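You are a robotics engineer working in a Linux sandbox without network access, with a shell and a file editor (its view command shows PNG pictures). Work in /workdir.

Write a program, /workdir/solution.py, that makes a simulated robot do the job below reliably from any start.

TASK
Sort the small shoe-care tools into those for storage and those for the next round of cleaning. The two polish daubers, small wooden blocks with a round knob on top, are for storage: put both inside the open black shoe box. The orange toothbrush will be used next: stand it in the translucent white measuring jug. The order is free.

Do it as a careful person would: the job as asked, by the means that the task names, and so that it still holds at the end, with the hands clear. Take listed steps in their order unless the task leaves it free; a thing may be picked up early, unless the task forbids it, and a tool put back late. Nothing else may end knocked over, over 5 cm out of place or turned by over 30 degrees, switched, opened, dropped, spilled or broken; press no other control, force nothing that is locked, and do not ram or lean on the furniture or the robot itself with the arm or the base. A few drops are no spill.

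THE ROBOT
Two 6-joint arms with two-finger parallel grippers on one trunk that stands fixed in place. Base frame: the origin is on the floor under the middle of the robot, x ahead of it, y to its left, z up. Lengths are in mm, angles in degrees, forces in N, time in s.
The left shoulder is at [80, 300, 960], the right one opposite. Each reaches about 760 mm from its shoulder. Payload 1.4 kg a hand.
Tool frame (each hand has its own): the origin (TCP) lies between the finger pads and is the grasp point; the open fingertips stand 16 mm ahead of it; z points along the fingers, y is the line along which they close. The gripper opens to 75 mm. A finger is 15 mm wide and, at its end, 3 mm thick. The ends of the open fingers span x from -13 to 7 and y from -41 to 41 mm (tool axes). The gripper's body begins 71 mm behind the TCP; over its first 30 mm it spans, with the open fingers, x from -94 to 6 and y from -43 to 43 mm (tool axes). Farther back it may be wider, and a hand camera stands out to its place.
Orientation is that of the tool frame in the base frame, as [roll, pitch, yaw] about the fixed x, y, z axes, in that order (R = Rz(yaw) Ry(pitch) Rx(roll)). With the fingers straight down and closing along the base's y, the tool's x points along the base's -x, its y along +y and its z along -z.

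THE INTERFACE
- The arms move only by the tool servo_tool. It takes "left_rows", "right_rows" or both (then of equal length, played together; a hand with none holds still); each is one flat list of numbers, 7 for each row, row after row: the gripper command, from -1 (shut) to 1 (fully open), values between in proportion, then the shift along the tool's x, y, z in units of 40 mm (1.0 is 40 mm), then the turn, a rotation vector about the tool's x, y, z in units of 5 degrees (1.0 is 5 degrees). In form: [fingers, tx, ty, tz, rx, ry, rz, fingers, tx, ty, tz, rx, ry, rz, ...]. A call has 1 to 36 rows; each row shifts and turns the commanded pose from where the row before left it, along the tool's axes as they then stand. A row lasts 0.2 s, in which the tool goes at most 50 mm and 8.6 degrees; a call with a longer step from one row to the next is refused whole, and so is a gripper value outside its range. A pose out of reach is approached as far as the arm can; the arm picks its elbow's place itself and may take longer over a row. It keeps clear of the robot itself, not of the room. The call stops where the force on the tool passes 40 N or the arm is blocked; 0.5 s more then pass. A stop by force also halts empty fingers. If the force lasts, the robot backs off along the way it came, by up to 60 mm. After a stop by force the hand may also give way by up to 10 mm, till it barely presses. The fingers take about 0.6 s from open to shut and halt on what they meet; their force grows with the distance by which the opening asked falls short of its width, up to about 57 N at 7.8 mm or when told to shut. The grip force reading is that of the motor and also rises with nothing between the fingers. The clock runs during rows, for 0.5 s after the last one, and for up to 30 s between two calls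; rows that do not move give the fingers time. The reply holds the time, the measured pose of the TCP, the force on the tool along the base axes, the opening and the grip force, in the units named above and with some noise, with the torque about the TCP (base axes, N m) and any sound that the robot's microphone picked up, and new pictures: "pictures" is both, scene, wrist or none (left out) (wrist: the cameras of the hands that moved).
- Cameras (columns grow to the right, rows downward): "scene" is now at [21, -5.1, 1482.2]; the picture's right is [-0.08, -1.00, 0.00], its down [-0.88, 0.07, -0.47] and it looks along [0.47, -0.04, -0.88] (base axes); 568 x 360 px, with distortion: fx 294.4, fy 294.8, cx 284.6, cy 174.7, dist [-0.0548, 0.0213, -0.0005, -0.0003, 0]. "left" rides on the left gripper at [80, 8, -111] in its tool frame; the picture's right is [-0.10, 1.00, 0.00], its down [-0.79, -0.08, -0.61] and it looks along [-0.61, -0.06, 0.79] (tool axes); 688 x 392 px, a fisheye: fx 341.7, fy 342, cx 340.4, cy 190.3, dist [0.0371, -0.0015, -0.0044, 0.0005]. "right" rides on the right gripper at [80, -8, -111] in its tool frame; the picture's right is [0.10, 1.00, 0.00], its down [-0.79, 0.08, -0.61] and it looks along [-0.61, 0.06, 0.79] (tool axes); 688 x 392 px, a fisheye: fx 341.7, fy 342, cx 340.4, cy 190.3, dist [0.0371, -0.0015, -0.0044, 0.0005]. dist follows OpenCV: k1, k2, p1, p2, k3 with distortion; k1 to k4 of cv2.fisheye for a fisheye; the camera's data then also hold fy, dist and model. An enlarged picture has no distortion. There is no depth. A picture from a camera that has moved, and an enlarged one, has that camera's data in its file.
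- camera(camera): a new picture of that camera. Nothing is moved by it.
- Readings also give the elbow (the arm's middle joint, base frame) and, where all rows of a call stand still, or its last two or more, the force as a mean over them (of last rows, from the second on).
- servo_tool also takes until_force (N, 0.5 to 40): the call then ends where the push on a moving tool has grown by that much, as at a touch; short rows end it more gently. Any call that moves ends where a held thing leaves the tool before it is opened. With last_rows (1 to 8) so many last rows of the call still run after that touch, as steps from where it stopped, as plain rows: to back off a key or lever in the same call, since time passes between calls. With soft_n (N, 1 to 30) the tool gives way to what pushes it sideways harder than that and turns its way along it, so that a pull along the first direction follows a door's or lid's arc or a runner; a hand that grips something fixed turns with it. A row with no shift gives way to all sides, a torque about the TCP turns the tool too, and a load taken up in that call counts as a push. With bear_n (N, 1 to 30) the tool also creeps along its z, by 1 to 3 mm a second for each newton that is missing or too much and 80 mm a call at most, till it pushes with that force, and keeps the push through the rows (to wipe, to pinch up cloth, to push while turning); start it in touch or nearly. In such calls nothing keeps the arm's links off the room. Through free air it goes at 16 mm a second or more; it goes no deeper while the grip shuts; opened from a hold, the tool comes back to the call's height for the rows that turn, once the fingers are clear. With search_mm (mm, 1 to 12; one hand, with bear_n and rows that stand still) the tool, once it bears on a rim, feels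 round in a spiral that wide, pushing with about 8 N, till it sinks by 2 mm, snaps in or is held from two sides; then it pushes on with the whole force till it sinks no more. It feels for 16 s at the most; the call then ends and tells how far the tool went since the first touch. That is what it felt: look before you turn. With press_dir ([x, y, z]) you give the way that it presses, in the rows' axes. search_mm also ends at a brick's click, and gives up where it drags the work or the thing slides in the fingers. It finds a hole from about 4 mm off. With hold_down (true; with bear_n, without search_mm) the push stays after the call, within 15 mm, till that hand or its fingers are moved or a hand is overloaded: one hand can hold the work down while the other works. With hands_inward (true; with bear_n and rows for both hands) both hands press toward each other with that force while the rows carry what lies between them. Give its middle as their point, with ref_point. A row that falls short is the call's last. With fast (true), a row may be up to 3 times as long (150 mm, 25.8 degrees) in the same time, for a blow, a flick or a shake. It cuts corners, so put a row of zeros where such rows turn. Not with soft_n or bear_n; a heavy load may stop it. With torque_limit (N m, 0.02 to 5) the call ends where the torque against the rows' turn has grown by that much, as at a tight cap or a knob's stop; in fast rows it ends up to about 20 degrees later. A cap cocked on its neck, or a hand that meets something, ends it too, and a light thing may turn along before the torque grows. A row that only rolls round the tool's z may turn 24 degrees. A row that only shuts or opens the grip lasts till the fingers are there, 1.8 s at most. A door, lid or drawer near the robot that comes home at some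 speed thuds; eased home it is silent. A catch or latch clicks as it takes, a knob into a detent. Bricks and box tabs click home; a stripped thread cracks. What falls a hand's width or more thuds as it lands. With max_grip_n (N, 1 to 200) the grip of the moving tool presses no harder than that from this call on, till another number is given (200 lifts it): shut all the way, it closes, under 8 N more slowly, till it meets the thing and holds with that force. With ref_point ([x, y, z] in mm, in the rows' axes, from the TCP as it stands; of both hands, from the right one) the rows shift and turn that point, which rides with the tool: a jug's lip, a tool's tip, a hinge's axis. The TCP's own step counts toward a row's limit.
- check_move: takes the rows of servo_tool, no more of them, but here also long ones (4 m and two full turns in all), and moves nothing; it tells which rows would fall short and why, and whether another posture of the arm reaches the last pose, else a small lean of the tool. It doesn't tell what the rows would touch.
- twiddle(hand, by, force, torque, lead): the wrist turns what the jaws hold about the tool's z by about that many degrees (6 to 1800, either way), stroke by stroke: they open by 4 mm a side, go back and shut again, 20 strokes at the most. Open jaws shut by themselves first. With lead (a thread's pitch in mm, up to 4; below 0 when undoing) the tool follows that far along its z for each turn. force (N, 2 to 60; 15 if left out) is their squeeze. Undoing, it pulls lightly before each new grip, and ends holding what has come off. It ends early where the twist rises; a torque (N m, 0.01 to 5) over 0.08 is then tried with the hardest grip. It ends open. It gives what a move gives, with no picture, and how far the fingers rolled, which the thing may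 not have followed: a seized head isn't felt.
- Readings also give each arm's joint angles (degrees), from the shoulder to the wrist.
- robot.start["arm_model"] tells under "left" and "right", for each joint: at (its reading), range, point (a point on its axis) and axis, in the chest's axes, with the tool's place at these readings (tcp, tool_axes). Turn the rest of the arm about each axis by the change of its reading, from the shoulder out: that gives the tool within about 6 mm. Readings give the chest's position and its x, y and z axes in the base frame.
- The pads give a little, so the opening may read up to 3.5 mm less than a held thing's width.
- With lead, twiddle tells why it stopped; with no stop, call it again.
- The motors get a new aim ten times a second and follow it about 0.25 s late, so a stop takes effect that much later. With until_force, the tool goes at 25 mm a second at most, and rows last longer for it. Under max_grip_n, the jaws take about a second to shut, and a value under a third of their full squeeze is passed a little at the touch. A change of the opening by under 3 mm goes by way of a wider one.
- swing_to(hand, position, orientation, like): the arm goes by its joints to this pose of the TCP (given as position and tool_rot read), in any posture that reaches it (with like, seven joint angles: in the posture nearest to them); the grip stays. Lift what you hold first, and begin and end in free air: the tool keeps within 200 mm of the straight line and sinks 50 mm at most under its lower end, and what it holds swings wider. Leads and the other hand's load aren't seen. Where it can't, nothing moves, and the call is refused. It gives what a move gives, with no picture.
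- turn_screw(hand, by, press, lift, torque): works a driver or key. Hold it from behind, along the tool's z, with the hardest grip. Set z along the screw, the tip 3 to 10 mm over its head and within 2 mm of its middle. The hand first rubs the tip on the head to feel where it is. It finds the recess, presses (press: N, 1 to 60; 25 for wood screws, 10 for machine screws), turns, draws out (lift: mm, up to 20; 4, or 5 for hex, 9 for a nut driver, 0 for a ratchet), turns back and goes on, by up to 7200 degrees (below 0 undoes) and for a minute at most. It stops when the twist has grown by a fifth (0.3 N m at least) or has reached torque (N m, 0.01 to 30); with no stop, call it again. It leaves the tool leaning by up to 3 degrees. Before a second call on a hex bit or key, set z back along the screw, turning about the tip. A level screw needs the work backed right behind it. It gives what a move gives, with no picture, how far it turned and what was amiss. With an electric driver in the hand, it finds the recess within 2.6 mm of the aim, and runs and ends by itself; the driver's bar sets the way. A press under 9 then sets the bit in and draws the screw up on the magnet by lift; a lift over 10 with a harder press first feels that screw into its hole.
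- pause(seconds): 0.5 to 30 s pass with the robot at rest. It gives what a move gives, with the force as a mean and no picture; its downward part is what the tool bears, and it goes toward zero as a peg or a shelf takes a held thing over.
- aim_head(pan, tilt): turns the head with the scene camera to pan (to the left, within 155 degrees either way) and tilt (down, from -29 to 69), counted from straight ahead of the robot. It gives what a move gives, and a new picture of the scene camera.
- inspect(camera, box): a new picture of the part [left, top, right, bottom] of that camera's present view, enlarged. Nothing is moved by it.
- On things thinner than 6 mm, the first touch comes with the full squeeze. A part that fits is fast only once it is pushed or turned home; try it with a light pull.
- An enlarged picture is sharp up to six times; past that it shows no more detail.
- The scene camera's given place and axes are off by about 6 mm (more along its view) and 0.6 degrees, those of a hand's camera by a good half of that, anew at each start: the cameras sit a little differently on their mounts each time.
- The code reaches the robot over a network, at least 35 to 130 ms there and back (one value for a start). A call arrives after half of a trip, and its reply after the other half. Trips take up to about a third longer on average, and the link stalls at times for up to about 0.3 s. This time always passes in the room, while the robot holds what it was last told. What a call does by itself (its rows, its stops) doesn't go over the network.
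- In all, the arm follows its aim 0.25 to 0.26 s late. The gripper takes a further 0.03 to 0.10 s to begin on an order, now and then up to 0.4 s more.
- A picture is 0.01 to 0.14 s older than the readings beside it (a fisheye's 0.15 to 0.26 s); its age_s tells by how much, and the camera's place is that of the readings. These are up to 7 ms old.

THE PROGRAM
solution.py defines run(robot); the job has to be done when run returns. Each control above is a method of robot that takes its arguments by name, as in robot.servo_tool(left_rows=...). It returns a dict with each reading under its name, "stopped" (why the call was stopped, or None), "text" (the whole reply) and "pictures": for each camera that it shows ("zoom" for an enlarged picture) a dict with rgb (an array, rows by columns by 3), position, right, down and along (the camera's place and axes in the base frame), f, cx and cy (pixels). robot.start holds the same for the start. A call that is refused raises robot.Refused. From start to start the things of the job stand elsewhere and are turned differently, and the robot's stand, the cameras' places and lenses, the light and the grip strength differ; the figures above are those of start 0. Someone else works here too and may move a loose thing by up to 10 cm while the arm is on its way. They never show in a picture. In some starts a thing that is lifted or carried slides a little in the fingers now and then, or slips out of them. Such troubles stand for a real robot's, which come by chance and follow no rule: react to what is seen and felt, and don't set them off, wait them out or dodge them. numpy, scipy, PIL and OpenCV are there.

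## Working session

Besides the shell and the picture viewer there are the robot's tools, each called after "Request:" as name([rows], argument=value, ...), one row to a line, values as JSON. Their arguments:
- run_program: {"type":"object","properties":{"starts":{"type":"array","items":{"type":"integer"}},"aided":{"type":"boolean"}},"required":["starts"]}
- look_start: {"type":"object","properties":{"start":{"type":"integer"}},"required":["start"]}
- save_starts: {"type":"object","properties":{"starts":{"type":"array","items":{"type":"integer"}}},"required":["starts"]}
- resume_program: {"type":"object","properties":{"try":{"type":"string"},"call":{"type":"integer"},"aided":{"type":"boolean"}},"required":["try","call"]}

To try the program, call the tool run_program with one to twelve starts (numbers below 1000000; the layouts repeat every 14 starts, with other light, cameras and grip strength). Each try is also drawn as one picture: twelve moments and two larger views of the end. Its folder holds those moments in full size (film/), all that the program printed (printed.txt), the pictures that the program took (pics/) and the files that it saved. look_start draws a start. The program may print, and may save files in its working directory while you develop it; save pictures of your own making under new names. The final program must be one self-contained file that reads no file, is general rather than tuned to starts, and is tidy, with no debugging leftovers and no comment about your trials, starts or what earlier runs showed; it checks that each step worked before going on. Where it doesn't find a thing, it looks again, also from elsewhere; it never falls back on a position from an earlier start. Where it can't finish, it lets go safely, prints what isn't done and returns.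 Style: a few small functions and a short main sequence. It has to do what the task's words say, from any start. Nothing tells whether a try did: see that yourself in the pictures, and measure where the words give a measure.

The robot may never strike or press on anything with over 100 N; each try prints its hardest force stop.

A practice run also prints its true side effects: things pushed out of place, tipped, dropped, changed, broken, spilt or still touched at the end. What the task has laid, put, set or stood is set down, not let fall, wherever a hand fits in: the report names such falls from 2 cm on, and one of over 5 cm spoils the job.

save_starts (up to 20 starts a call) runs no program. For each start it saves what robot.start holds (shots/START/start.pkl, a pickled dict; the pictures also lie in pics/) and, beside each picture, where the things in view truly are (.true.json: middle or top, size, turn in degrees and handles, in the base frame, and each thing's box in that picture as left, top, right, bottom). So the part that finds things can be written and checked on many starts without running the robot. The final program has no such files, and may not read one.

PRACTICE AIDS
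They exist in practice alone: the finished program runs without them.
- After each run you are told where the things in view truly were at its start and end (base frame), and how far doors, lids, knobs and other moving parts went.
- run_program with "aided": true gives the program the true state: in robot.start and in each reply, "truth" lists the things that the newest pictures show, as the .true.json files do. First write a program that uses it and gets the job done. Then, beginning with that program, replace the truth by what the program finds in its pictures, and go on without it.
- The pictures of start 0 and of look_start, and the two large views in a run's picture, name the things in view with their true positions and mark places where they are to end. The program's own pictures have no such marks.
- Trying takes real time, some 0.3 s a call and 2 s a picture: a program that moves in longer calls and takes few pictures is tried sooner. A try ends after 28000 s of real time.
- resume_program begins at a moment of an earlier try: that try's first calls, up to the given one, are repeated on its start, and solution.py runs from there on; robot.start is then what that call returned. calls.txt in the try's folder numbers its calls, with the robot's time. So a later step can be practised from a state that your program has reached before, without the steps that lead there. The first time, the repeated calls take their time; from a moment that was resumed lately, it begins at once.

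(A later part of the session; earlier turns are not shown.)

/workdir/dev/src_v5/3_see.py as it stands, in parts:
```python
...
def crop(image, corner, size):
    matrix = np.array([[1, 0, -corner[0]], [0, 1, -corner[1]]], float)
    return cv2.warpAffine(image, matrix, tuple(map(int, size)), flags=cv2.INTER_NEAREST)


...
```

Request:
run_program(starts=[234,235,236,237,238,239,240,241,242,243,244,245])

```text
start 234: the program ran to its end; ended at 287 s after 143 calls; force stops 0; side effects: none; picture: runs/058_start234/film.png
truly, at the start (base frame, mm): black polish dauber middle [579.0, 125.0, 790.0], turned -84.0 degrees; shoe box middle [560.0, 340.0, 808.0], turned -90.0 degrees; brown polish dauber middle [701.0, 137.0, 790.0], turned -11.0 degrees; toothbrush middle [561.0, 41.0, 758.0], turned -1.0 degrees; measuring jug middle [640.0, -79.0, 822.0], turned 3.0 degrees; wooden shoe brush middle [765.0, -235.0, 767.0], turned -32.0 degrees; scrubber handle middle [761.0, -71.0, 803.0], turned to 14.9 degrees (shut 0.0, open 80.0); front box flap middle [730.0, 585.0, 954.0], turned to 0.1 degrees (shut -245.0, open 0.0)
truly, at the end (base frame, mm): black polish dauber middle [571.0, 382.0, 794.0], turned -44.0 degrees; shoe box middle [560.0, 340.0, 808.0], turned -90.0 degrees; brown polish dauber middle [607.0, 279.0, 794.0], turned -97.0 degrees; toothbrush middle [643.0, -72.0, 841.0], turned 29.0 degrees; measuring jug middle [640.0, -79.0, 822.0], turned 3.0 degrees; front box flap middle [730.0, 585.0, 954.0], turned to 0.1 degrees (shut -245.0, open 0.0)
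truly, parts that move: scrubber handle turns from 0 (shut) to 80 (open) degrees: 14.9 at the start, 14.9 to 14.9 on the way, 14.9 at the end; front box flap turns from -245 (shut) to 0 (open) degrees: 0.1 at the start, 0.1 to 0.1 on the way, 0.1 at the end; right box flap turns from -255 (shut) to 0 (open) degrees: 0.1 at the start, 0.1 to 0.1 on the way, 0.1 at the end
Done: both daubers are in the box and the toothbrush stands in the jug.

start 235: the program ran to its end; ended at 229 s after 123 calls; force stops 0; side effects: none; picture: runs/058_start235/film.png
truly, at the start (base frame, mm): black polish dauber middle [566.0, 12.0, 790.0], turned -155.0 degrees; shoe box middle [557.0, 267.0, 808.0], turned 67.0 degrees; brown polish dauber middle [649.0, -25.0, 790.0], turned -19.0 degrees; toothbrush middle [628.0, -101.0, 758.0], turned -166.0 degrees; measuring jug middle [558.0, -351.0, 822.0], turned -123.0 degrees; box lid middle [560.0, 620.0, 768.0], turned -90.0 degrees; front box flap middle [730.0, 485.0, 954.0], turned to 0.1 degrees (shut -245.0, open 0.0); wooden shoe brush middle [765.0, -335.0, 767.0], turned -32.0 degrees; scrubber handle middle [761.0, -171.0, 803.0], turned to 14.9 degrees (shut 0.0, open 80.0); white scrubber middle [828.0, -205.0, 778.0], turned -27.0 degrees
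truly, at the end (base frame, mm): black polish dauber middle [522.0, 177.0, 794.0], turned 100.0 degrees; shoe box middle [557.0, 267.0, 808.0], turned 67.0 degrees; brown polish dauber middle [599.0, 362.0, 794.0], turned 49.0 degrees; toothbrush middle [570.0, -330.0, 833.0], turned 58.0 degrees; measuring jug middle [558.0, -351.0, 822.0], turned -122.0 degrees; front box flap middle [730.0, 485.0, 954.0], turned to 0.1 degrees (shut -245.0, open 0.0)
truly, parts that move: front box flap turns from -245 (shut) to 0 (open) degrees: 0.1 at the start, 0.1 to 0.1 on the way, 0.1 at the end; scrubber handle turns from 0 (shut) to 80 (open) degrees: 14.9 at the start, 14.9 to 14.9 on the way, 14.9 at the end; right box flap turns from -255 (shut) to 0 (open) degrees: 0.1 at the start, 0.1 to 0.1 on the way, 0.1 at the end
Done: both daubers are in the box and the toothbrush stands in the jug.

start 236: the program ran to its end; ended at 197 s after 105 calls; force stops 0; side effects: none; picture: runs/058_start236/film.png
truly, at the start (base frame, mm): black polish dauber middle [617.0, 48.0, 790.0], turned -61.0 degrees; shoe box middle [593.0, 306.0, 808.0], turned 91.0 degrees; brown polish dauber middle [685.0, 73.0, 790.0], turned -152.0 degrees; toothbrush middle [711.0, -47.0, 758.0], turned -173.0 degrees; measuring jug middle [521.0, -281.0, 822.0], turned 166.0 degrees; wooden shoe brush middle [765.0, -285.0, 767.0], turned -32.0 degrees; front box flap middle [730.0, 535.0, 954.0], turned to 0.1 degrees (shut -245.0, open 0.0); scrubber handle middle [761.0, -121.0, 803.0], turned to 14.9 degrees (shut 0.0, open 80.0); box lid middle [560.0, 670.0, 768.0], turned -90.0 degrees
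truly, at the end (base frame, mm): black polish dauber middle [591.0, 302.0, 794.0], turned -30.0 degrees; shoe box middle [593.0, 306.0, 808.0], turned 91.0 degrees; brown polish dauber middle [591.0, 371.0, 794.0], turned -72.0 degrees; toothbrush middle [538.0, -304.0, 841.0], turned -82.0 degrees; measuring jug middle [521.0, -281.0, 822.0], turned 166.0 degrees; front box flap middle [730.0, 535.0, 954.0], turned to 0.1 degrees (shut -245.0, open 0.0)
truly, parts that move: front box flap turns from -245 (shut) to 0 (open) degrees: 0.1 at the start, 0.1 to 0.1 on the way, 0.1 at the end; scrubber handle turns from 0 (shut) to 80 (open) degrees: 14.9 at the start, 14.9 to 14.9 on the way, 14.9 at the end; right box flap turns from -255 (shut) to 0 (open) degrees: 0.1 at the start, 0.1 to 0.1 on the way, 0.1 at the end
Done: both daubers are in the box and the toothbrush stands in the jug.

start 237: the program ran to its end; ended at 274 s after 143 calls; force stops 0; side effects: none; picture: runs/058_start237/film.png
truly, at the start (base frame, mm): black polish dauber middle [510.0, -3.0, 790.0], turned 157.0 degrees; shoe box middle [503.0, 263.0, 808.0], turned 1.0 degrees; brown polish dauber middle [648.0, 49.0, 790.0], turned -53.0 degrees; toothbrush middle [510.0, -155.0, 758.0], turned -180.0 degrees; measuring jug middle [470.0, -372.0, 822.0], turned 96.0 degrees; front box flap middle [680.0, 485.0, 954.0], turned to 0.1 degrees (shut -245.0, open 0.0); box lid middle [510.0, 620.0, 768.0], turned -90.0 degrees; charging lead plug middle [795.0, 281.0, 753.0], turned 165.0 degrees; wooden shoe brush middle [715.0, -335.0, 767.0], turned -32.0 degrees; scrubber handle middle [711.0, -171.0, 803.0], turned to 14.9 degrees (shut 0.0, open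 80.0)
truly, at the end (base frame, mm): black polish dauber middle [480.0, 263.0, 794.0], turned 118.0 degrees; shoe box middle [503.0, 263.0, 808.0], turned 1.0 degrees; brown polish dauber middle [561.0, 261.0, 794.0], turned -35.0 degrees; toothbrush middle [476.0, -380.0, 836.0], turned 104.0 degrees; measuring jug middle [470.0, -372.0, 822.0], turned 96.0 degrees; front box flap middle [680.0, 485.0, 954.0], turned to 0.1 degrees (shut -245.0, open 0.0); box lid middle [510.0, 620.0, 768.0], turned -90.0 degrees
truly, parts that move: front box flap turns from -245 (shut) to 0 (open) degrees: 0.1 at the start, 0.1 to 0.1 on the way, 0.1 at the end; scrubber handle turns from 0 (shut) to 80 (open) degrees: 14.9 at the start, 14.9 to 14.9 on the way, 14.9 at the end; right box flap turns from -255 (shut) to 0 (open) degrees: 0.1 at the start, 0.1 to 0.1 on the way, 0.1 at the end
The toothbrush wasn't picked up.
Stopped: stopped in row 12 (right hand): the held thing left the tool; the commanded pose is now the measured one
The toothbrush wasn't picked up.
Done: both daubers are in the box and the toothbrush stands in the jug.

start 238: the program ran to its end; ended at 318 s after 159 calls; force stops 0; side effects: none; picture: runs/058_start238/film.png
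truly, at the start (base frame, mm): black polish dauber middle [464.0, -1.0, 790.0], turned -83.0 degrees; shoe box middle [584.0, 243.0, 808.0], turned -79.0 degrees; brown polish dauber middle [686.0, 21.0, 790.0], turned 33.0 degrees; toothbrush middle [518.0, -98.0, 758.0], turned 29.0 degrees; measuring jug middle [553.0, -283.0, 822.0], turned 172.0 degrees; box lid middle [560.0, 620.0, 768.0], turned -90.0 degrees; wooden shoe brush middle [765.0, -335.0, 767.0], turned -32.0 degrees; front box flap middle [730.0, 485.0, 954.0], turned to 0.1 degrees (shut -245.0, open 0.0); scrubber handle middle [761.0, -171.0, 803.0], turned to 14.9 degrees (shut 0.0, open 80.0); white scrubber middle [828.0, -205.0, 778.0], turned -27.0 degrees
truly, at the end (base frame, mm): black polish dauber middle [599.0, 211.0, 794.0], turned -19.0 degrees; shoe box middle [584.0, 243.0, 808.0], turned -79.0 degrees; brown polish dauber middle [570.0, 261.0, 794.0], turned 57.0 degrees; toothbrush middle [580.0, -295.0, 839.0], turned -60.0 degrees; measuring jug middle [553.0, -283.0, 822.0], turned 172.0 degrees; front box flap middle [730.0, 485.0, 954.0], turned to 0.1 degrees (shut -245.0, open 0.0)
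truly, parts that move: front box flap turns from -245 (shut) to 0 (open) degrees: 0.1 at the start, 0.1 to 0.1 on the way, 0.1 at the end; scrubber handle turns from 0 (shut) to 80 (open) degrees: 14.9 at the start, 14.9 to 14.9 on the way, 14.9 at the end; right box flap turns from -255 (shut) to 0 (open) degrees: 0.1 at the start, 0.1 to 0.1 on the way, 0.1 at the end
Done: both daubers are in the box and the toothbrush stands in the jug.

start 239: the program ran to its end; ended at 192 s after 100 calls; force stops 0; side effects: none; picture: runs/058_start239/film.png
truly, at the start (base frame, mm): black polish dauber middle [475.0, 112.0, 790.0], turned -171.0 degrees; shoe box middle [528.0, 371.0, 808.0], turned 80.0 degrees; brown polish dauber middle [626.0, 121.0, 790.0], turned -107.0 degrees; toothbrush middle [528.0, -21.0, 758.0], turned -174.0 degrees; measuring jug middle [540.0, -249.0, 822.0], turned 179.0 degrees; wooden shoe brush middle [765.0, -235.0, 767.0], turned -32.0 degrees; scrubber handle middle [761.0, -71.0, 803.0], turned to 14.9 degrees (shut 0.0, open 80.0); front box flap middle [730.0, 585.0, 954.0], turned to 0.1 degrees (shut -245.0, open 0.0)
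truly, at the end (base frame, mm): black polish dauber middle [531.0, 345.0, 794.0], turned 19.0 degrees; shoe box middle [528.0, 371.0, 808.0], turned 80.0 degrees; brown polish dauber middle [545.0, 422.0, 794.0], turned -55.0 degrees; toothbrush middle [560.0, -264.0, 840.0], turned -73.0 degrees; measuring jug middle [540.0, -247.0, 822.0], turned 177.0 degrees
truly, parts that move: scrubber handle turns from 0 (shut) to 80 (open) degrees: 14.9 at the start, 14.9 to 14.9 on the way, 14.9 at the end; front box flap turns from -245 (shut) to 0 (open) degrees: 0.1 at the start, 0.1 to 0.1 on the way, 0.1 at the end; right box flap turns from -255 (shut) to 0 (open) degrees: 0.1 at the start, 0.1 to 0.1 on the way, 0.1 at the end
Done: both daubers are in the box and the toothbrush stands in the jug.

start 240: the program ran to its end; ended at 198 s after 99 calls; force stops 0; side effects: none; picture: runs/058_start240/film.png
truly, at the start (base frame, mm): black polish dauber middle [501.0, 69.0, 790.0], turned 166.0 degrees; shoe box middle [593.0, 280.0, 808.0], turned 80.0 degrees; brown polish dauber middle [705.0, -9.0, 790.0], turned -170.0 degrees; toothbrush middle [586.0, -97.0, 758.0], turned 162.0 degrees; measuring jug middle [523.0, -284.0, 822.0], turned 141.0 degrees; wooden shoe brush middle [765.0, -285.0, 767.0], turned -32.0 degrees; scrubber handle middle [761.0, -121.0, 803.0], turned to 14.9 degrees (shut 0.0, open 80.0); front box flap middle [730.0, 535.0, 954.0], turned to 0.1 degrees (shut -245.0, open 0.0); box lid middle [560.0, 670.0, 768.0], turned -90.0 degrees
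truly, at the end (base frame, mm): black polish dauber middle [542.0, 231.0, 794.0], turned -72.0 degrees; shoe box middle [593.0, 280.0, 808.0], turned 80.0 degrees; brown polish dauber middle [598.0, 303.0, 794.0], turned -98.0 degrees; toothbrush middle [542.0, -274.0, 841.0], turned 74.0 degrees; measuring jug middle [523.0, -284.0, 822.0], turned 141.0 degrees; front box flap middle [730.0, 535.0, 954.0], turned to 0.1 degrees (shut -245.0, open 0.0)
truly, parts that move: scrubber handle turns from 0 (shut) to 80 (open) degrees: 14.9 at the start, 14.9 to 14.9 on the way, 14.9 at the end; front box flap turns from -245 (shut) to 0 (open) degrees: 0.1 at the start, 0.1 to 0.1 on the way, 0.1 at the end; right box flap turns from -255 (shut) to 0 (open) degrees: 0.1 at the start, 0.1 to 0.1 on the way, 0.1 at the end
Done: both daubers are in the box and the toothbrush stands in the jug.

start 241: the program ran to its end; ended at 359 s after 182 calls; force stops 0; side effects: none; picture: runs/058_start241/film.png
truly, at the start (base frame, mm): black polish dauber middle [560.0, 116.0, 790.0], turned -59.0 degrees; shoe box middle [565.0, 282.0, 808.0], turned -1.0 degrees; brown polish dauber middle [664.0, 122.0, 790.0], turned -35.0 degrees; toothbrush middle [615.0, -18.0, 758.0], turned 1.0 degrees; measuring jug middle [482.0, -236.0, 822.0], turned 126.0 degrees; wooden shoe brush middle [715.0, -235.0, 767.0], turned -32.0 degrees; scrubber handle middle [711.0, -71.0, 803.0], turned to 14.9 degrees (shut 0.0, open 80.0); front box flap middle [680.0, 585.0, 954.0], turned to 0.1 degrees (shut -245.0, open 0.0); white scrubber middle [778.0, -105.0, 778.0], turned -27.0 degrees; scrubber pad middle [771.0, -101.0, 759.0]; box lid middle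 [510.0, 720.0, 768.0], turned -90.0 degrees
truly, at the end (base frame, mm): black polish dauber middle [547.0, 274.0, 794.0], turned -13.0 degrees; shoe box middle [565.0, 282.0, 808.0], turned -1.0 degrees; brown polish dauber middle [622.0, 279.0, 794.0], turned -65.0 degrees; toothbrush middle [502.0, -259.0, 838.0], turned -29.0 degrees; measuring jug middle [482.0, -236.0, 822.0], turned 126.0 degrees; front box flap middle [680.0, 585.0, 954.0], turned to 0.1 degrees (shut -245.0, open 0.0)
truly, parts that move: scrubber handle turns from 0 (shut) to 80 (open) degrees: 14.9 at the start, 14.9 to 14.9 on the way, 14.9 at the end; front box flap turns from -245 (shut) to 0 (open) degrees: 0.1 at the start, 0.1 to 0.1 on the way, 0.1 at the end; right box flap turns from -255 (shut) to 0 (open) degrees: 0.1 at the start, 0.1 to 0.1 on the way, 0.1 at the end
The toothbrush wasn't picked up.
Done: both daubers are in the box and the toothbrush stands in the jug.

start 242: the program ran to its end; ended at 208 s after 105 calls; force stops 0; side effects: none; picture: runs/058_start242/film.png
truly, at the start (base frame, mm): black polish dauber middle [471.0, 78.0, 790.0], turned 126.0 degrees; shoe box middle [473.0, 325.0, 808.0], turned -94.0 degrees; brown polish dauber middle [637.0, 167.0, 790.0], turned -88.0 degrees; toothbrush middle [470.0, -29.0, 758.0], turned 153.0 degrees; measuring jug middle [470.0, -252.0, 822.0], turned 13.0 degrees; front box flap middle [680.0, 535.0, 954.0], turned to 0.1 degrees (shut -245.0, open 0.0); box lid middle [510.0, 670.0, 768.0], turned -90.0 degrees; wooden shoe brush middle [715.0, -285.0, 767.0], turned -32.0 degrees
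truly, at the end (base frame, mm): black polish dauber middle [476.0, 345.0, 794.0], turned 158.0 degrees; shoe box middle [473.0, 325.0, 808.0], turned -94.0 degrees; brown polish dauber middle [476.0, 272.0, 794.0], turned 161.0 degrees; toothbrush middle [458.0, -260.0, 836.0], turned -83.0 degrees; measuring jug middle [470.0, -252.0, 822.0], turned 13.0 degrees; front box flap middle [680.0, 535.0, 954.0], turned to 0.1 degrees (shut -245.0, open 0.0)
truly, parts that move: front box flap turns from -245 (shut) to 0 (open) degrees: 0.1 at the start, 0.1 to 0.1 on the way, 0.1 at the end; scrubber handle turns from 0 (shut) to 80 (open) degrees: 14.9 at the start, 14.9 to 14.9 on the way, 14.9 at the end; right box flap turns from -255 (shut) to 0 (open) degrees: 0.1 at the start, 0.1 to 0.1 on the way, 0.1 at the end
Done: both daubers are in the box and the toothbrush stands in the jug.

start 243: the program ran to its end; ended at 437 s after 216 calls; force stops 0; side effects: none; picture: runs/058_start243/film.png
truly, at the start (base frame, mm): black polish dauber middle [534.0, 20.0, 790.0], turned -6.0 degrees; shoe box middle [592.0, 226.0, 808.0], turned -6.0 degrees; brown polish dauber middle [695.0, 71.0, 790.0], turned 52.0 degrees; toothbrush middle [516.0, -33.0, 758.0], turned 6.0 degrees; measuring jug middle [566.0, -191.0, 822.0], turned 65.0 degrees; wooden shoe brush middle [765.0, -285.0, 767.0], turned -32.0 degrees; front box flap middle [730.0, 535.0, 954.0], turned to 0.1 degrees (shut -245.0, open 0.0); scrubber handle middle [761.0, -121.0, 803.0], turned to 14.9 degrees (shut 0.0, open 80.0); box lid middle [560.0, 670.0, 768.0], turned -90.0 degrees
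truly, at the end (base frame, mm): black polish dauber middle [613.0, 224.0, 794.0], turned 40.0 degrees; shoe box middle [592.0, 226.0, 808.0], turned -6.0 degrees; brown polish dauber middle [704.0, 176.0, 794.0], turned 1.0 degrees; toothbrush middle [566.0, -203.0, 835.0], turned -2.0 degrees; measuring jug middle [566.0, -191.0, 822.0], turned 66.0 degrees; front box flap middle [730.0, 535.0, 954.0], turned to 0.1 degrees (shut -245.0, open 0.0)
truly, parts that move: front box flap turns from -245 (shut) to 0 (open) degrees: 0.1 at the start, 0.1 to 0.1 on the way, 0.1 at the end; scrubber handle turns from 0 (shut) to 80 (open) degrees: 14.9 at the start, 14.9 to 14.9 on the way, 14.9 at the end; right box flap turns from -255 (shut) to 0 (open) degrees: 0.1 at the start, 0.1 to 0.1 on the way, 0.1 at the end
The toothbrush wasn't picked up.
Done: both daubers are in the box and the toothbrush stands in the jug.

start 244: the program ran to its end; ended at 324 s after 160 calls; force stops 0; side effects: none; picture: runs/058_start244/film.png
truly, at the start (base frame, mm): black polish dauber middle [444.0, 24.0, 790.0], turned -87.0 degrees; shoe box middle [567.0, 227.0, 808.0], turned 89.0 degrees; brown polish dauber middle [651.0, 26.0, 790.0], turned 21.0 degrees; toothbrush middle [560.0, -90.0, 758.0], turned -19.0 degrees; measuring jug middle [521.0, -251.0, 822.0], turned 33.0 degrees; wooden shoe brush middle [715.0, -335.0, 767.0], turned -32.0 degrees; front box flap middle [680.0, 485.0, 954.0], turned to 0.1 degrees (shut -245.0, open 0.0); scrubber handle middle [711.0, -171.0, 803.0], turned to 14.9 degrees (shut 0.0, open 80.0); box lid middle [510.0, 620.0, 768.0], turned -90.0 degrees; white scrubber middle [778.0, -205.0,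 778.0], turned -27.0 degrees; scrubber pad middle [771.0, -201.0, 759.0]; charging lead plug middle [795.0, 281.0, 753.0], turned 165.0 degrees
truly, at the end (base frame, mm): black polish dauber middle [522.0, 226.0, 794.0], turned 60.0 degrees; shoe box middle [567.0, 227.0, 808.0], turned 89.0 degrees; brown polish dauber middle [574.0, 157.0, 794.0], turned -60.0 degrees; toothbrush middle [526.0, -259.0, 840.0], turned 8.0 degrees; measuring jug middle [521.0, -251.0, 822.0], turned 33.0 degrees; front box flap middle [680.0, 485.0, 954.0], turned to 0.1 degrees (shut -245.0, open 0.0); box lid middle [510.0, 620.0, 768.0], turned -90.0 degrees
truly, parts that move: front box flap turns from -245 (shut) to 0 (open) degrees: 0.1 at the start, 0.1 to 0.1 on the way, 0.1 at the end; scrubber handle turns from 0 (shut) to 80 (open) degrees: 14.9 at the start, 14.9 to 14.9 on the way, 14.9 at the end; right box flap turns from -255 (shut) to 0 (open) degrees: 0.1 at the start, 0.1 to 0.1 on the way, 0.1 at the end
Done: both daubers are in the box and the toothbrush stands in the jug.

start 245: the program ran to its end; ended at 256 s after 146 calls; force stops 0; side effects: none; picture: runs/058_start245/film.png
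truly, at the start (base frame, mm): black polish dauber middle [624.0, -47.0, 790.0], turned -54.0 degrees; shoe box middle [610.0, 240.0, 808.0], turned -90.0 degrees; brown polish dauber middle [683.0, 44.0, 790.0], turned 102.0 degrees; toothbrush middle [526.0, -87.0, 758.0], turned -73.0 degrees; measuring jug middle [581.0, -378.0, 822.0], turned -21.0 degrees; box lid middle [610.0, 620.0, 768.0], turned -90.0 degrees; wooden shoe brush middle [815.0, -335.0, 767.0], turned -32.0 degrees; front box flap middle [780.0, 485.0, 954.0], turned to 0.1 degrees (shut -245.0, open 0.0); scrubber handle middle [811.0, -171.0, 803.0], turned to 14.9 degrees (shut 0.0, open 80.0)
truly, at the end (base frame, mm): black polish dauber middle [620.0, 160.0, 794.0], turned -110.0 degrees; shoe box middle [610.0, 240.0, 808.0], turned -90.0 degrees; brown polish dauber middle [616.0, 241.0, 794.0], turned 91.0 degrees; toothbrush middle [591.0, -378.0, 842.0], turned 15.0 degrees; measuring jug middle [581.0, -378.0, 822.0], turned -21.0 degrees
truly, parts that move: front box flap turns from -245 (shut) to 0 (open) degrees: 0.1 at the start, 0.1 to 0.1 on the way, 0.1 at the end; scrubber handle turns from 0 (shut) to 80 (open) degrees: 14.9 at the start, 14.9 to 14.9 on the way, 14.9 at the end; right box flap turns from -255 (shut) to 0 (open) degrees: 0.1 at the start, 0.1 to 0.1 on the way, 0.1 at the end
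Done: both daubers are in the box and the toothbrush stands in the jug.
```

```bash
cd /workdir; cmp solution.py runs/058_start245/solution.py && echo "same as the file that ran"; cp solution.py dev/final_v5.py; grep -nE "open\(|truth|pickle|_log\(|import " solution.py; for s in 237 241 243; do echo "== $s"; cat runs/058_start$s/printed.txt; ls runs/058_start$s/pics | wc -l; done; head -c 1500 runs/058_start241/calls.txt; ls runs/058_start241/pics | tr '\n' ' ' | head -c 2500
```

```text
same as the file that ran
7:import copy
8:import itertools
9:from dataclasses import dataclass, field, replace
10:from functools import partial
12:import cv2
13:import numpy as np
14:from scipy.spatial.transform import Rotation
== 237
The toothbrush wasn't picked up.
Stopped: stopped in row 12 (right hand): the held thing left the tool; the commanded pose is now the measured one
The toothbrush wasn't picked up.
Done: both daubers are in the box and the toothbrush stands in the jug.
102
== 241
The toothbrush wasn't picked up.
Done: both daubers are in the box and the toothbrush stands in the jug.
120
== 243
The toothbrush wasn't picked up.
Done: both daubers are in the box and the toothbrush stands in the jug.
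136
1 2.2 s servo_tool
2 4.5 s servo_tool
3 6.7 s servo_tool
4 8.8 s servo_tool
5 9.9 s aim_head
6 10.0 s inspect
7 13.6 s inspect
8 15.5 s inspect
9 17.0 s inspect
10 23.1 s servo_tool
11 24.1 s aim_head
12 24.2 s inspect
13 26.3 s servo_tool
14 27.2 s servo_tool
15 27.3 s camera
16 30.0 s servo_tool
17 30.0 s camera
18 32.3 s servo_tool
19 34.1 s servo_tool
20 35.3 s servo_tool
21 36.2 s servo_tool
22 38.8 s servo_tool
23 41.1 s servo_tool
24 42.1 s servo_tool
25 43.0 s servo_tool
26 44.1 s aim_head
27 44.2 s inspect
28 46.8 s servo_tool
29 47.8 s servo_tool
30 52.4 s servo_tool
31 53.5 s servo_tool
32 54.7 s servo_tool
33 57.3 s servo_tool
34 60.3 s servo_tool
35 61.3 s aim_head
36 61.4 s inspect
37 64.2 s inspect
38 65.9 s inspect
39 72.3 s servo_tool
40 73.3 s servo_tool
41 74.3 s aim_head
42 74.4 s inspect
43 76.5 s servo_tool
44 76.5 s camera
45 78.9 s servo_tool
46 80.6 s servo_tool
47 81.7 s servo_tool
48 82.8 s servo_tool
49 83.8 s servo_tool
50 86.5 s servo_tool
51 88.9 s servo_tool
52 89.9 s servo_tool
53 91.0 s aim_head
54 91.1 s inspect
55 93.7 s servo_tool
56 94.7 s servo_tool
57 95.6 s servo_tool
58 96.6 s servo_tool
59 97.5 s servo_tool
60 102.1 s servo_tool
61 103.1 s servo_tool
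62 104.1 s servo_tool
63 106.7 s servo_tool
64 110.3 s servo_tool
65 111.3 s aim_head
66 111.5 s inspect
67 115.0 s inspect
68 126.2 s servo_tool
69 127.2 s servo_tool
70 128.2 s aim_head
71 128.3 s inspect
72 130.4 s servo_tool
73 131.3 s servo_tool
74 131.4 s camera
75 135.0 s servo_to000_left.json 000_left.png 000_right.json 000_right.png 000_scene.json 000_scene.png 006_scene.json 006_scene.png 007_zoom.json 007_zoom.png 008_zoom.json 008_zoom.png 009_zoom.json 009_zoom.png 011_zoom.json 011_zoom.png 014_scene.json 014_scene.png 015_zoom.json 015_zoom.png 018_left.json 018_left.png 021_left.json 021_left.png 032_scene.json 032_scene.png 033_zoom.json 033_zoom.png 043_scene.json 043_scene.png 044_zoom.json 044_zoom.png 045_zoom.json 045_zoom.png 046_zoom.json 046_zoom.png 050_scene.json 050_scene.png 051_zoom.json 051_zoom.png 053_left.json 053_left.png 064_scene.json 064_scene.png 065_zoom.json 065_zoom.png 079_scene.json 079_scene.png 080_zoom.json 080_zoom.png 081_zoom.json 081_zoom.png 085_scene.json 085_scene.png 086_zoom.json 086_zoom.png 089_right.json 089_right.png 095_scene.json 095_scene.png 096_zoom.json 096_zoom.png 097_zoom.json 097_zoom.png 102_scene.json 102_scene.png 103_zoom.json 103_zoom.png 107_left.json 107_left.png 122_scene.json 122_scene.png 123_zoom.json 123_zoom.png 132_scene.json 132_scene.png 133_zoom.json 133_zoom.png 134_zoom.json 134_zoom.png 138_scene.json 138_scene.png 139_zoom.json 139_zoom.png 142_left.json 142_left.png 145_left.json 145_left.png 160_scene.json 160_scene.png 161_zoom.json 161_zoom.png 170_scene.json 170_scene.png 171_zoom.json 171_zoom.png 172_zoom.json 172_zoom.png 175_scene.json 175_scene.png 176_zoom.json 176_zoom.png 179_right.json 179_right.png 181_right.json 181_right.png 196_scene.json 196_scene.png 197_zoom.json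 197_zoom.png 198_scene.json 198_scene.png 199_zoom.json 199_zoom.png 207_scene.json 207_scene.png 208_zoom.json 208_zoom.png 209_zoom.json 209_zoom.png 
```

View /workdir/runs/058_start237/film.png

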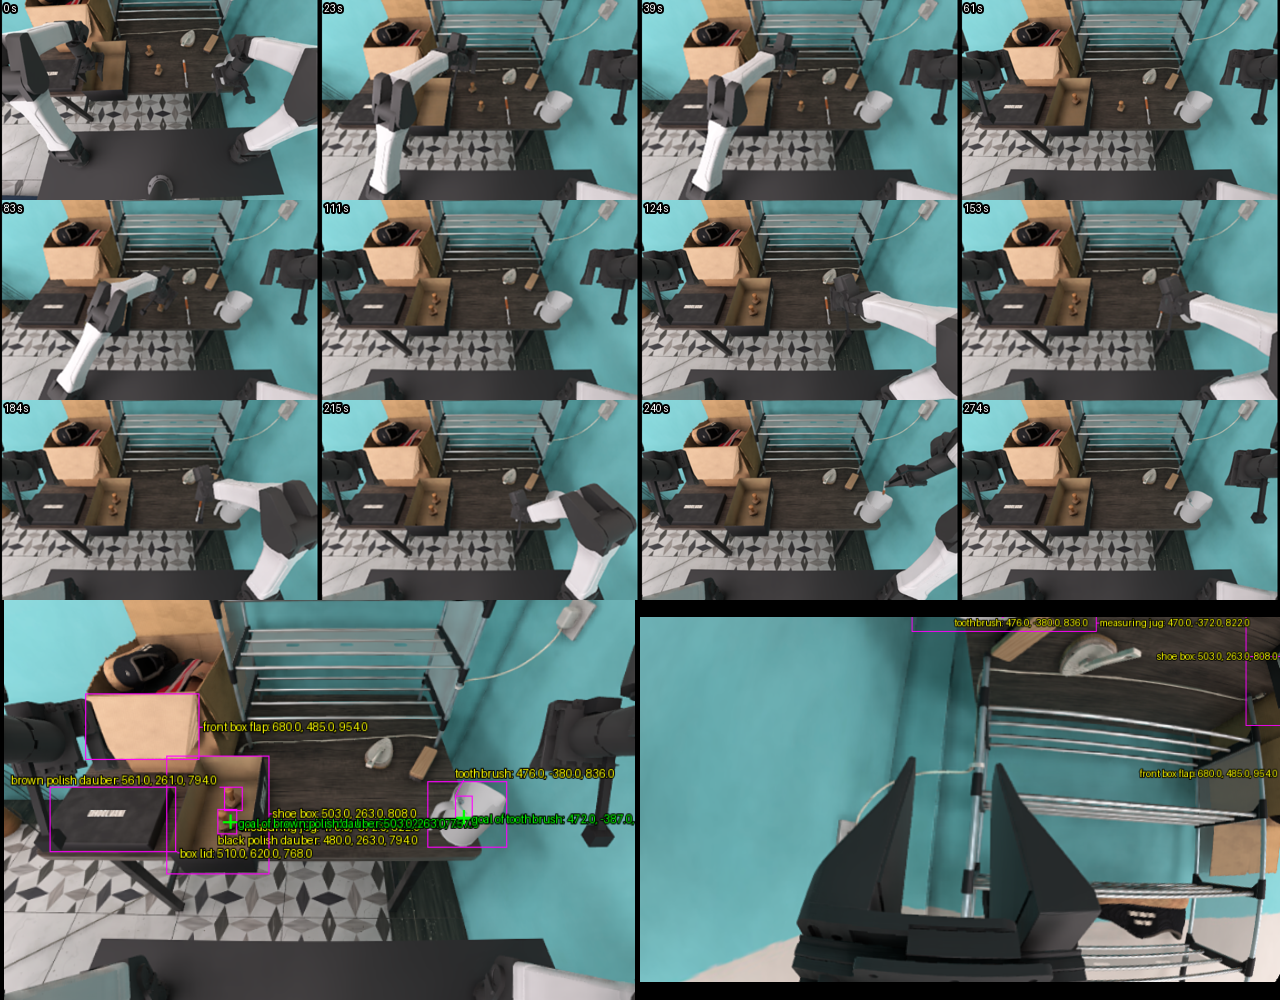

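```bash
cd /workdir; for s in 237 243; do echo "== $s"; ls runs/058_start$s/pics | grep png | sed 's/.png//' | tr '\n' ' '; echo; done
```

```text
== 237
000_left 000_right 000_scene 006_scene 007_zoom 008_zoom 009_zoom 011_zoom 016_scene 017_zoom 019_left 030_scene 031_zoom 042_scene 043_zoom 044_zoom 045_zoom 050_scene 051_zoom 053_left 063_scene 064_zoom 075_scene 076_zoom 077_zoom 081_scene 082_zoom 084_right 088_right 094_scene 095_zoom 096_zoom 100_scene 101_zoom 103_right 106_right 124_scene 125_zoom 126_zoom 129_scene 130_zoom 132_right 135_right 149_scene 150_zoom 151_scene 152_zoom 162_scene 163_zoom 164_zoom 166_right 
== 243
000_left 000_right 000_scene 006_scene 007_zoom 008_zoom 009_zoom 011_zoom 015_scene 016_zoom 019_left 022_left 034_scene 035_zoom 050_scene 051_zoom 052_zoom 053_zoom 058_scene 059_zoom 062_left 067_left 080_scene 081_zoom 094_scene 095_zoom 096_zoom 100_scene 101_zoom 104_left 110_scene 111_zoom 112_zoom 115_scene 116_zoom 118_right 133_scene 134_zoom 142_scene 143_zoom 144_zoom 147_scene 148_zoom 150_right 154_right 172_scene 173_zoom 181_scene 182_zoom 183_zoom 185_scene 186_zoom 189_right 205_scene 206_zoom 214_scene 215_zoom 216_zoom 218_scene 219_zoom 221_right 234_scene 235_zoom 236_scene 237_zoom 244_scene 245_zoom 246_zoom 
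```

```bash
cd /workdir; python3 - <<'E'
from PIL import Image, ImageDraw
rows=[(237,['076_zoom','088_right','095_zoom','125_zoom']),(241,['080_zoom','089_right','096_zoom','208_zoom']),(243,['095_zoom','104_left','111_zoom','245_zoom'])]
W,H=400,254
im=Image.new('RGB',(4*W,3*H))
for r,(s,ns) in enumerate(rows):
    for c,n in enumerate(ns):
        p=Image.open(f'runs/058_start{s}/pics/{n}.png').convert('RGB')
        if 'zoom' in n:
            w,h=p.size; p=p.crop((int(w*.2),int(h*.2),int(w*.85),int(h*.85)))
        p=p.resize((W,H)); ImageDraw.Draw(p).text((4,4),f'{s} {n}',fill='yellow'); im.paste(p,(c*W,r*H))
im.save('dev/check_058.png')
E
```

```text
(no output)
```

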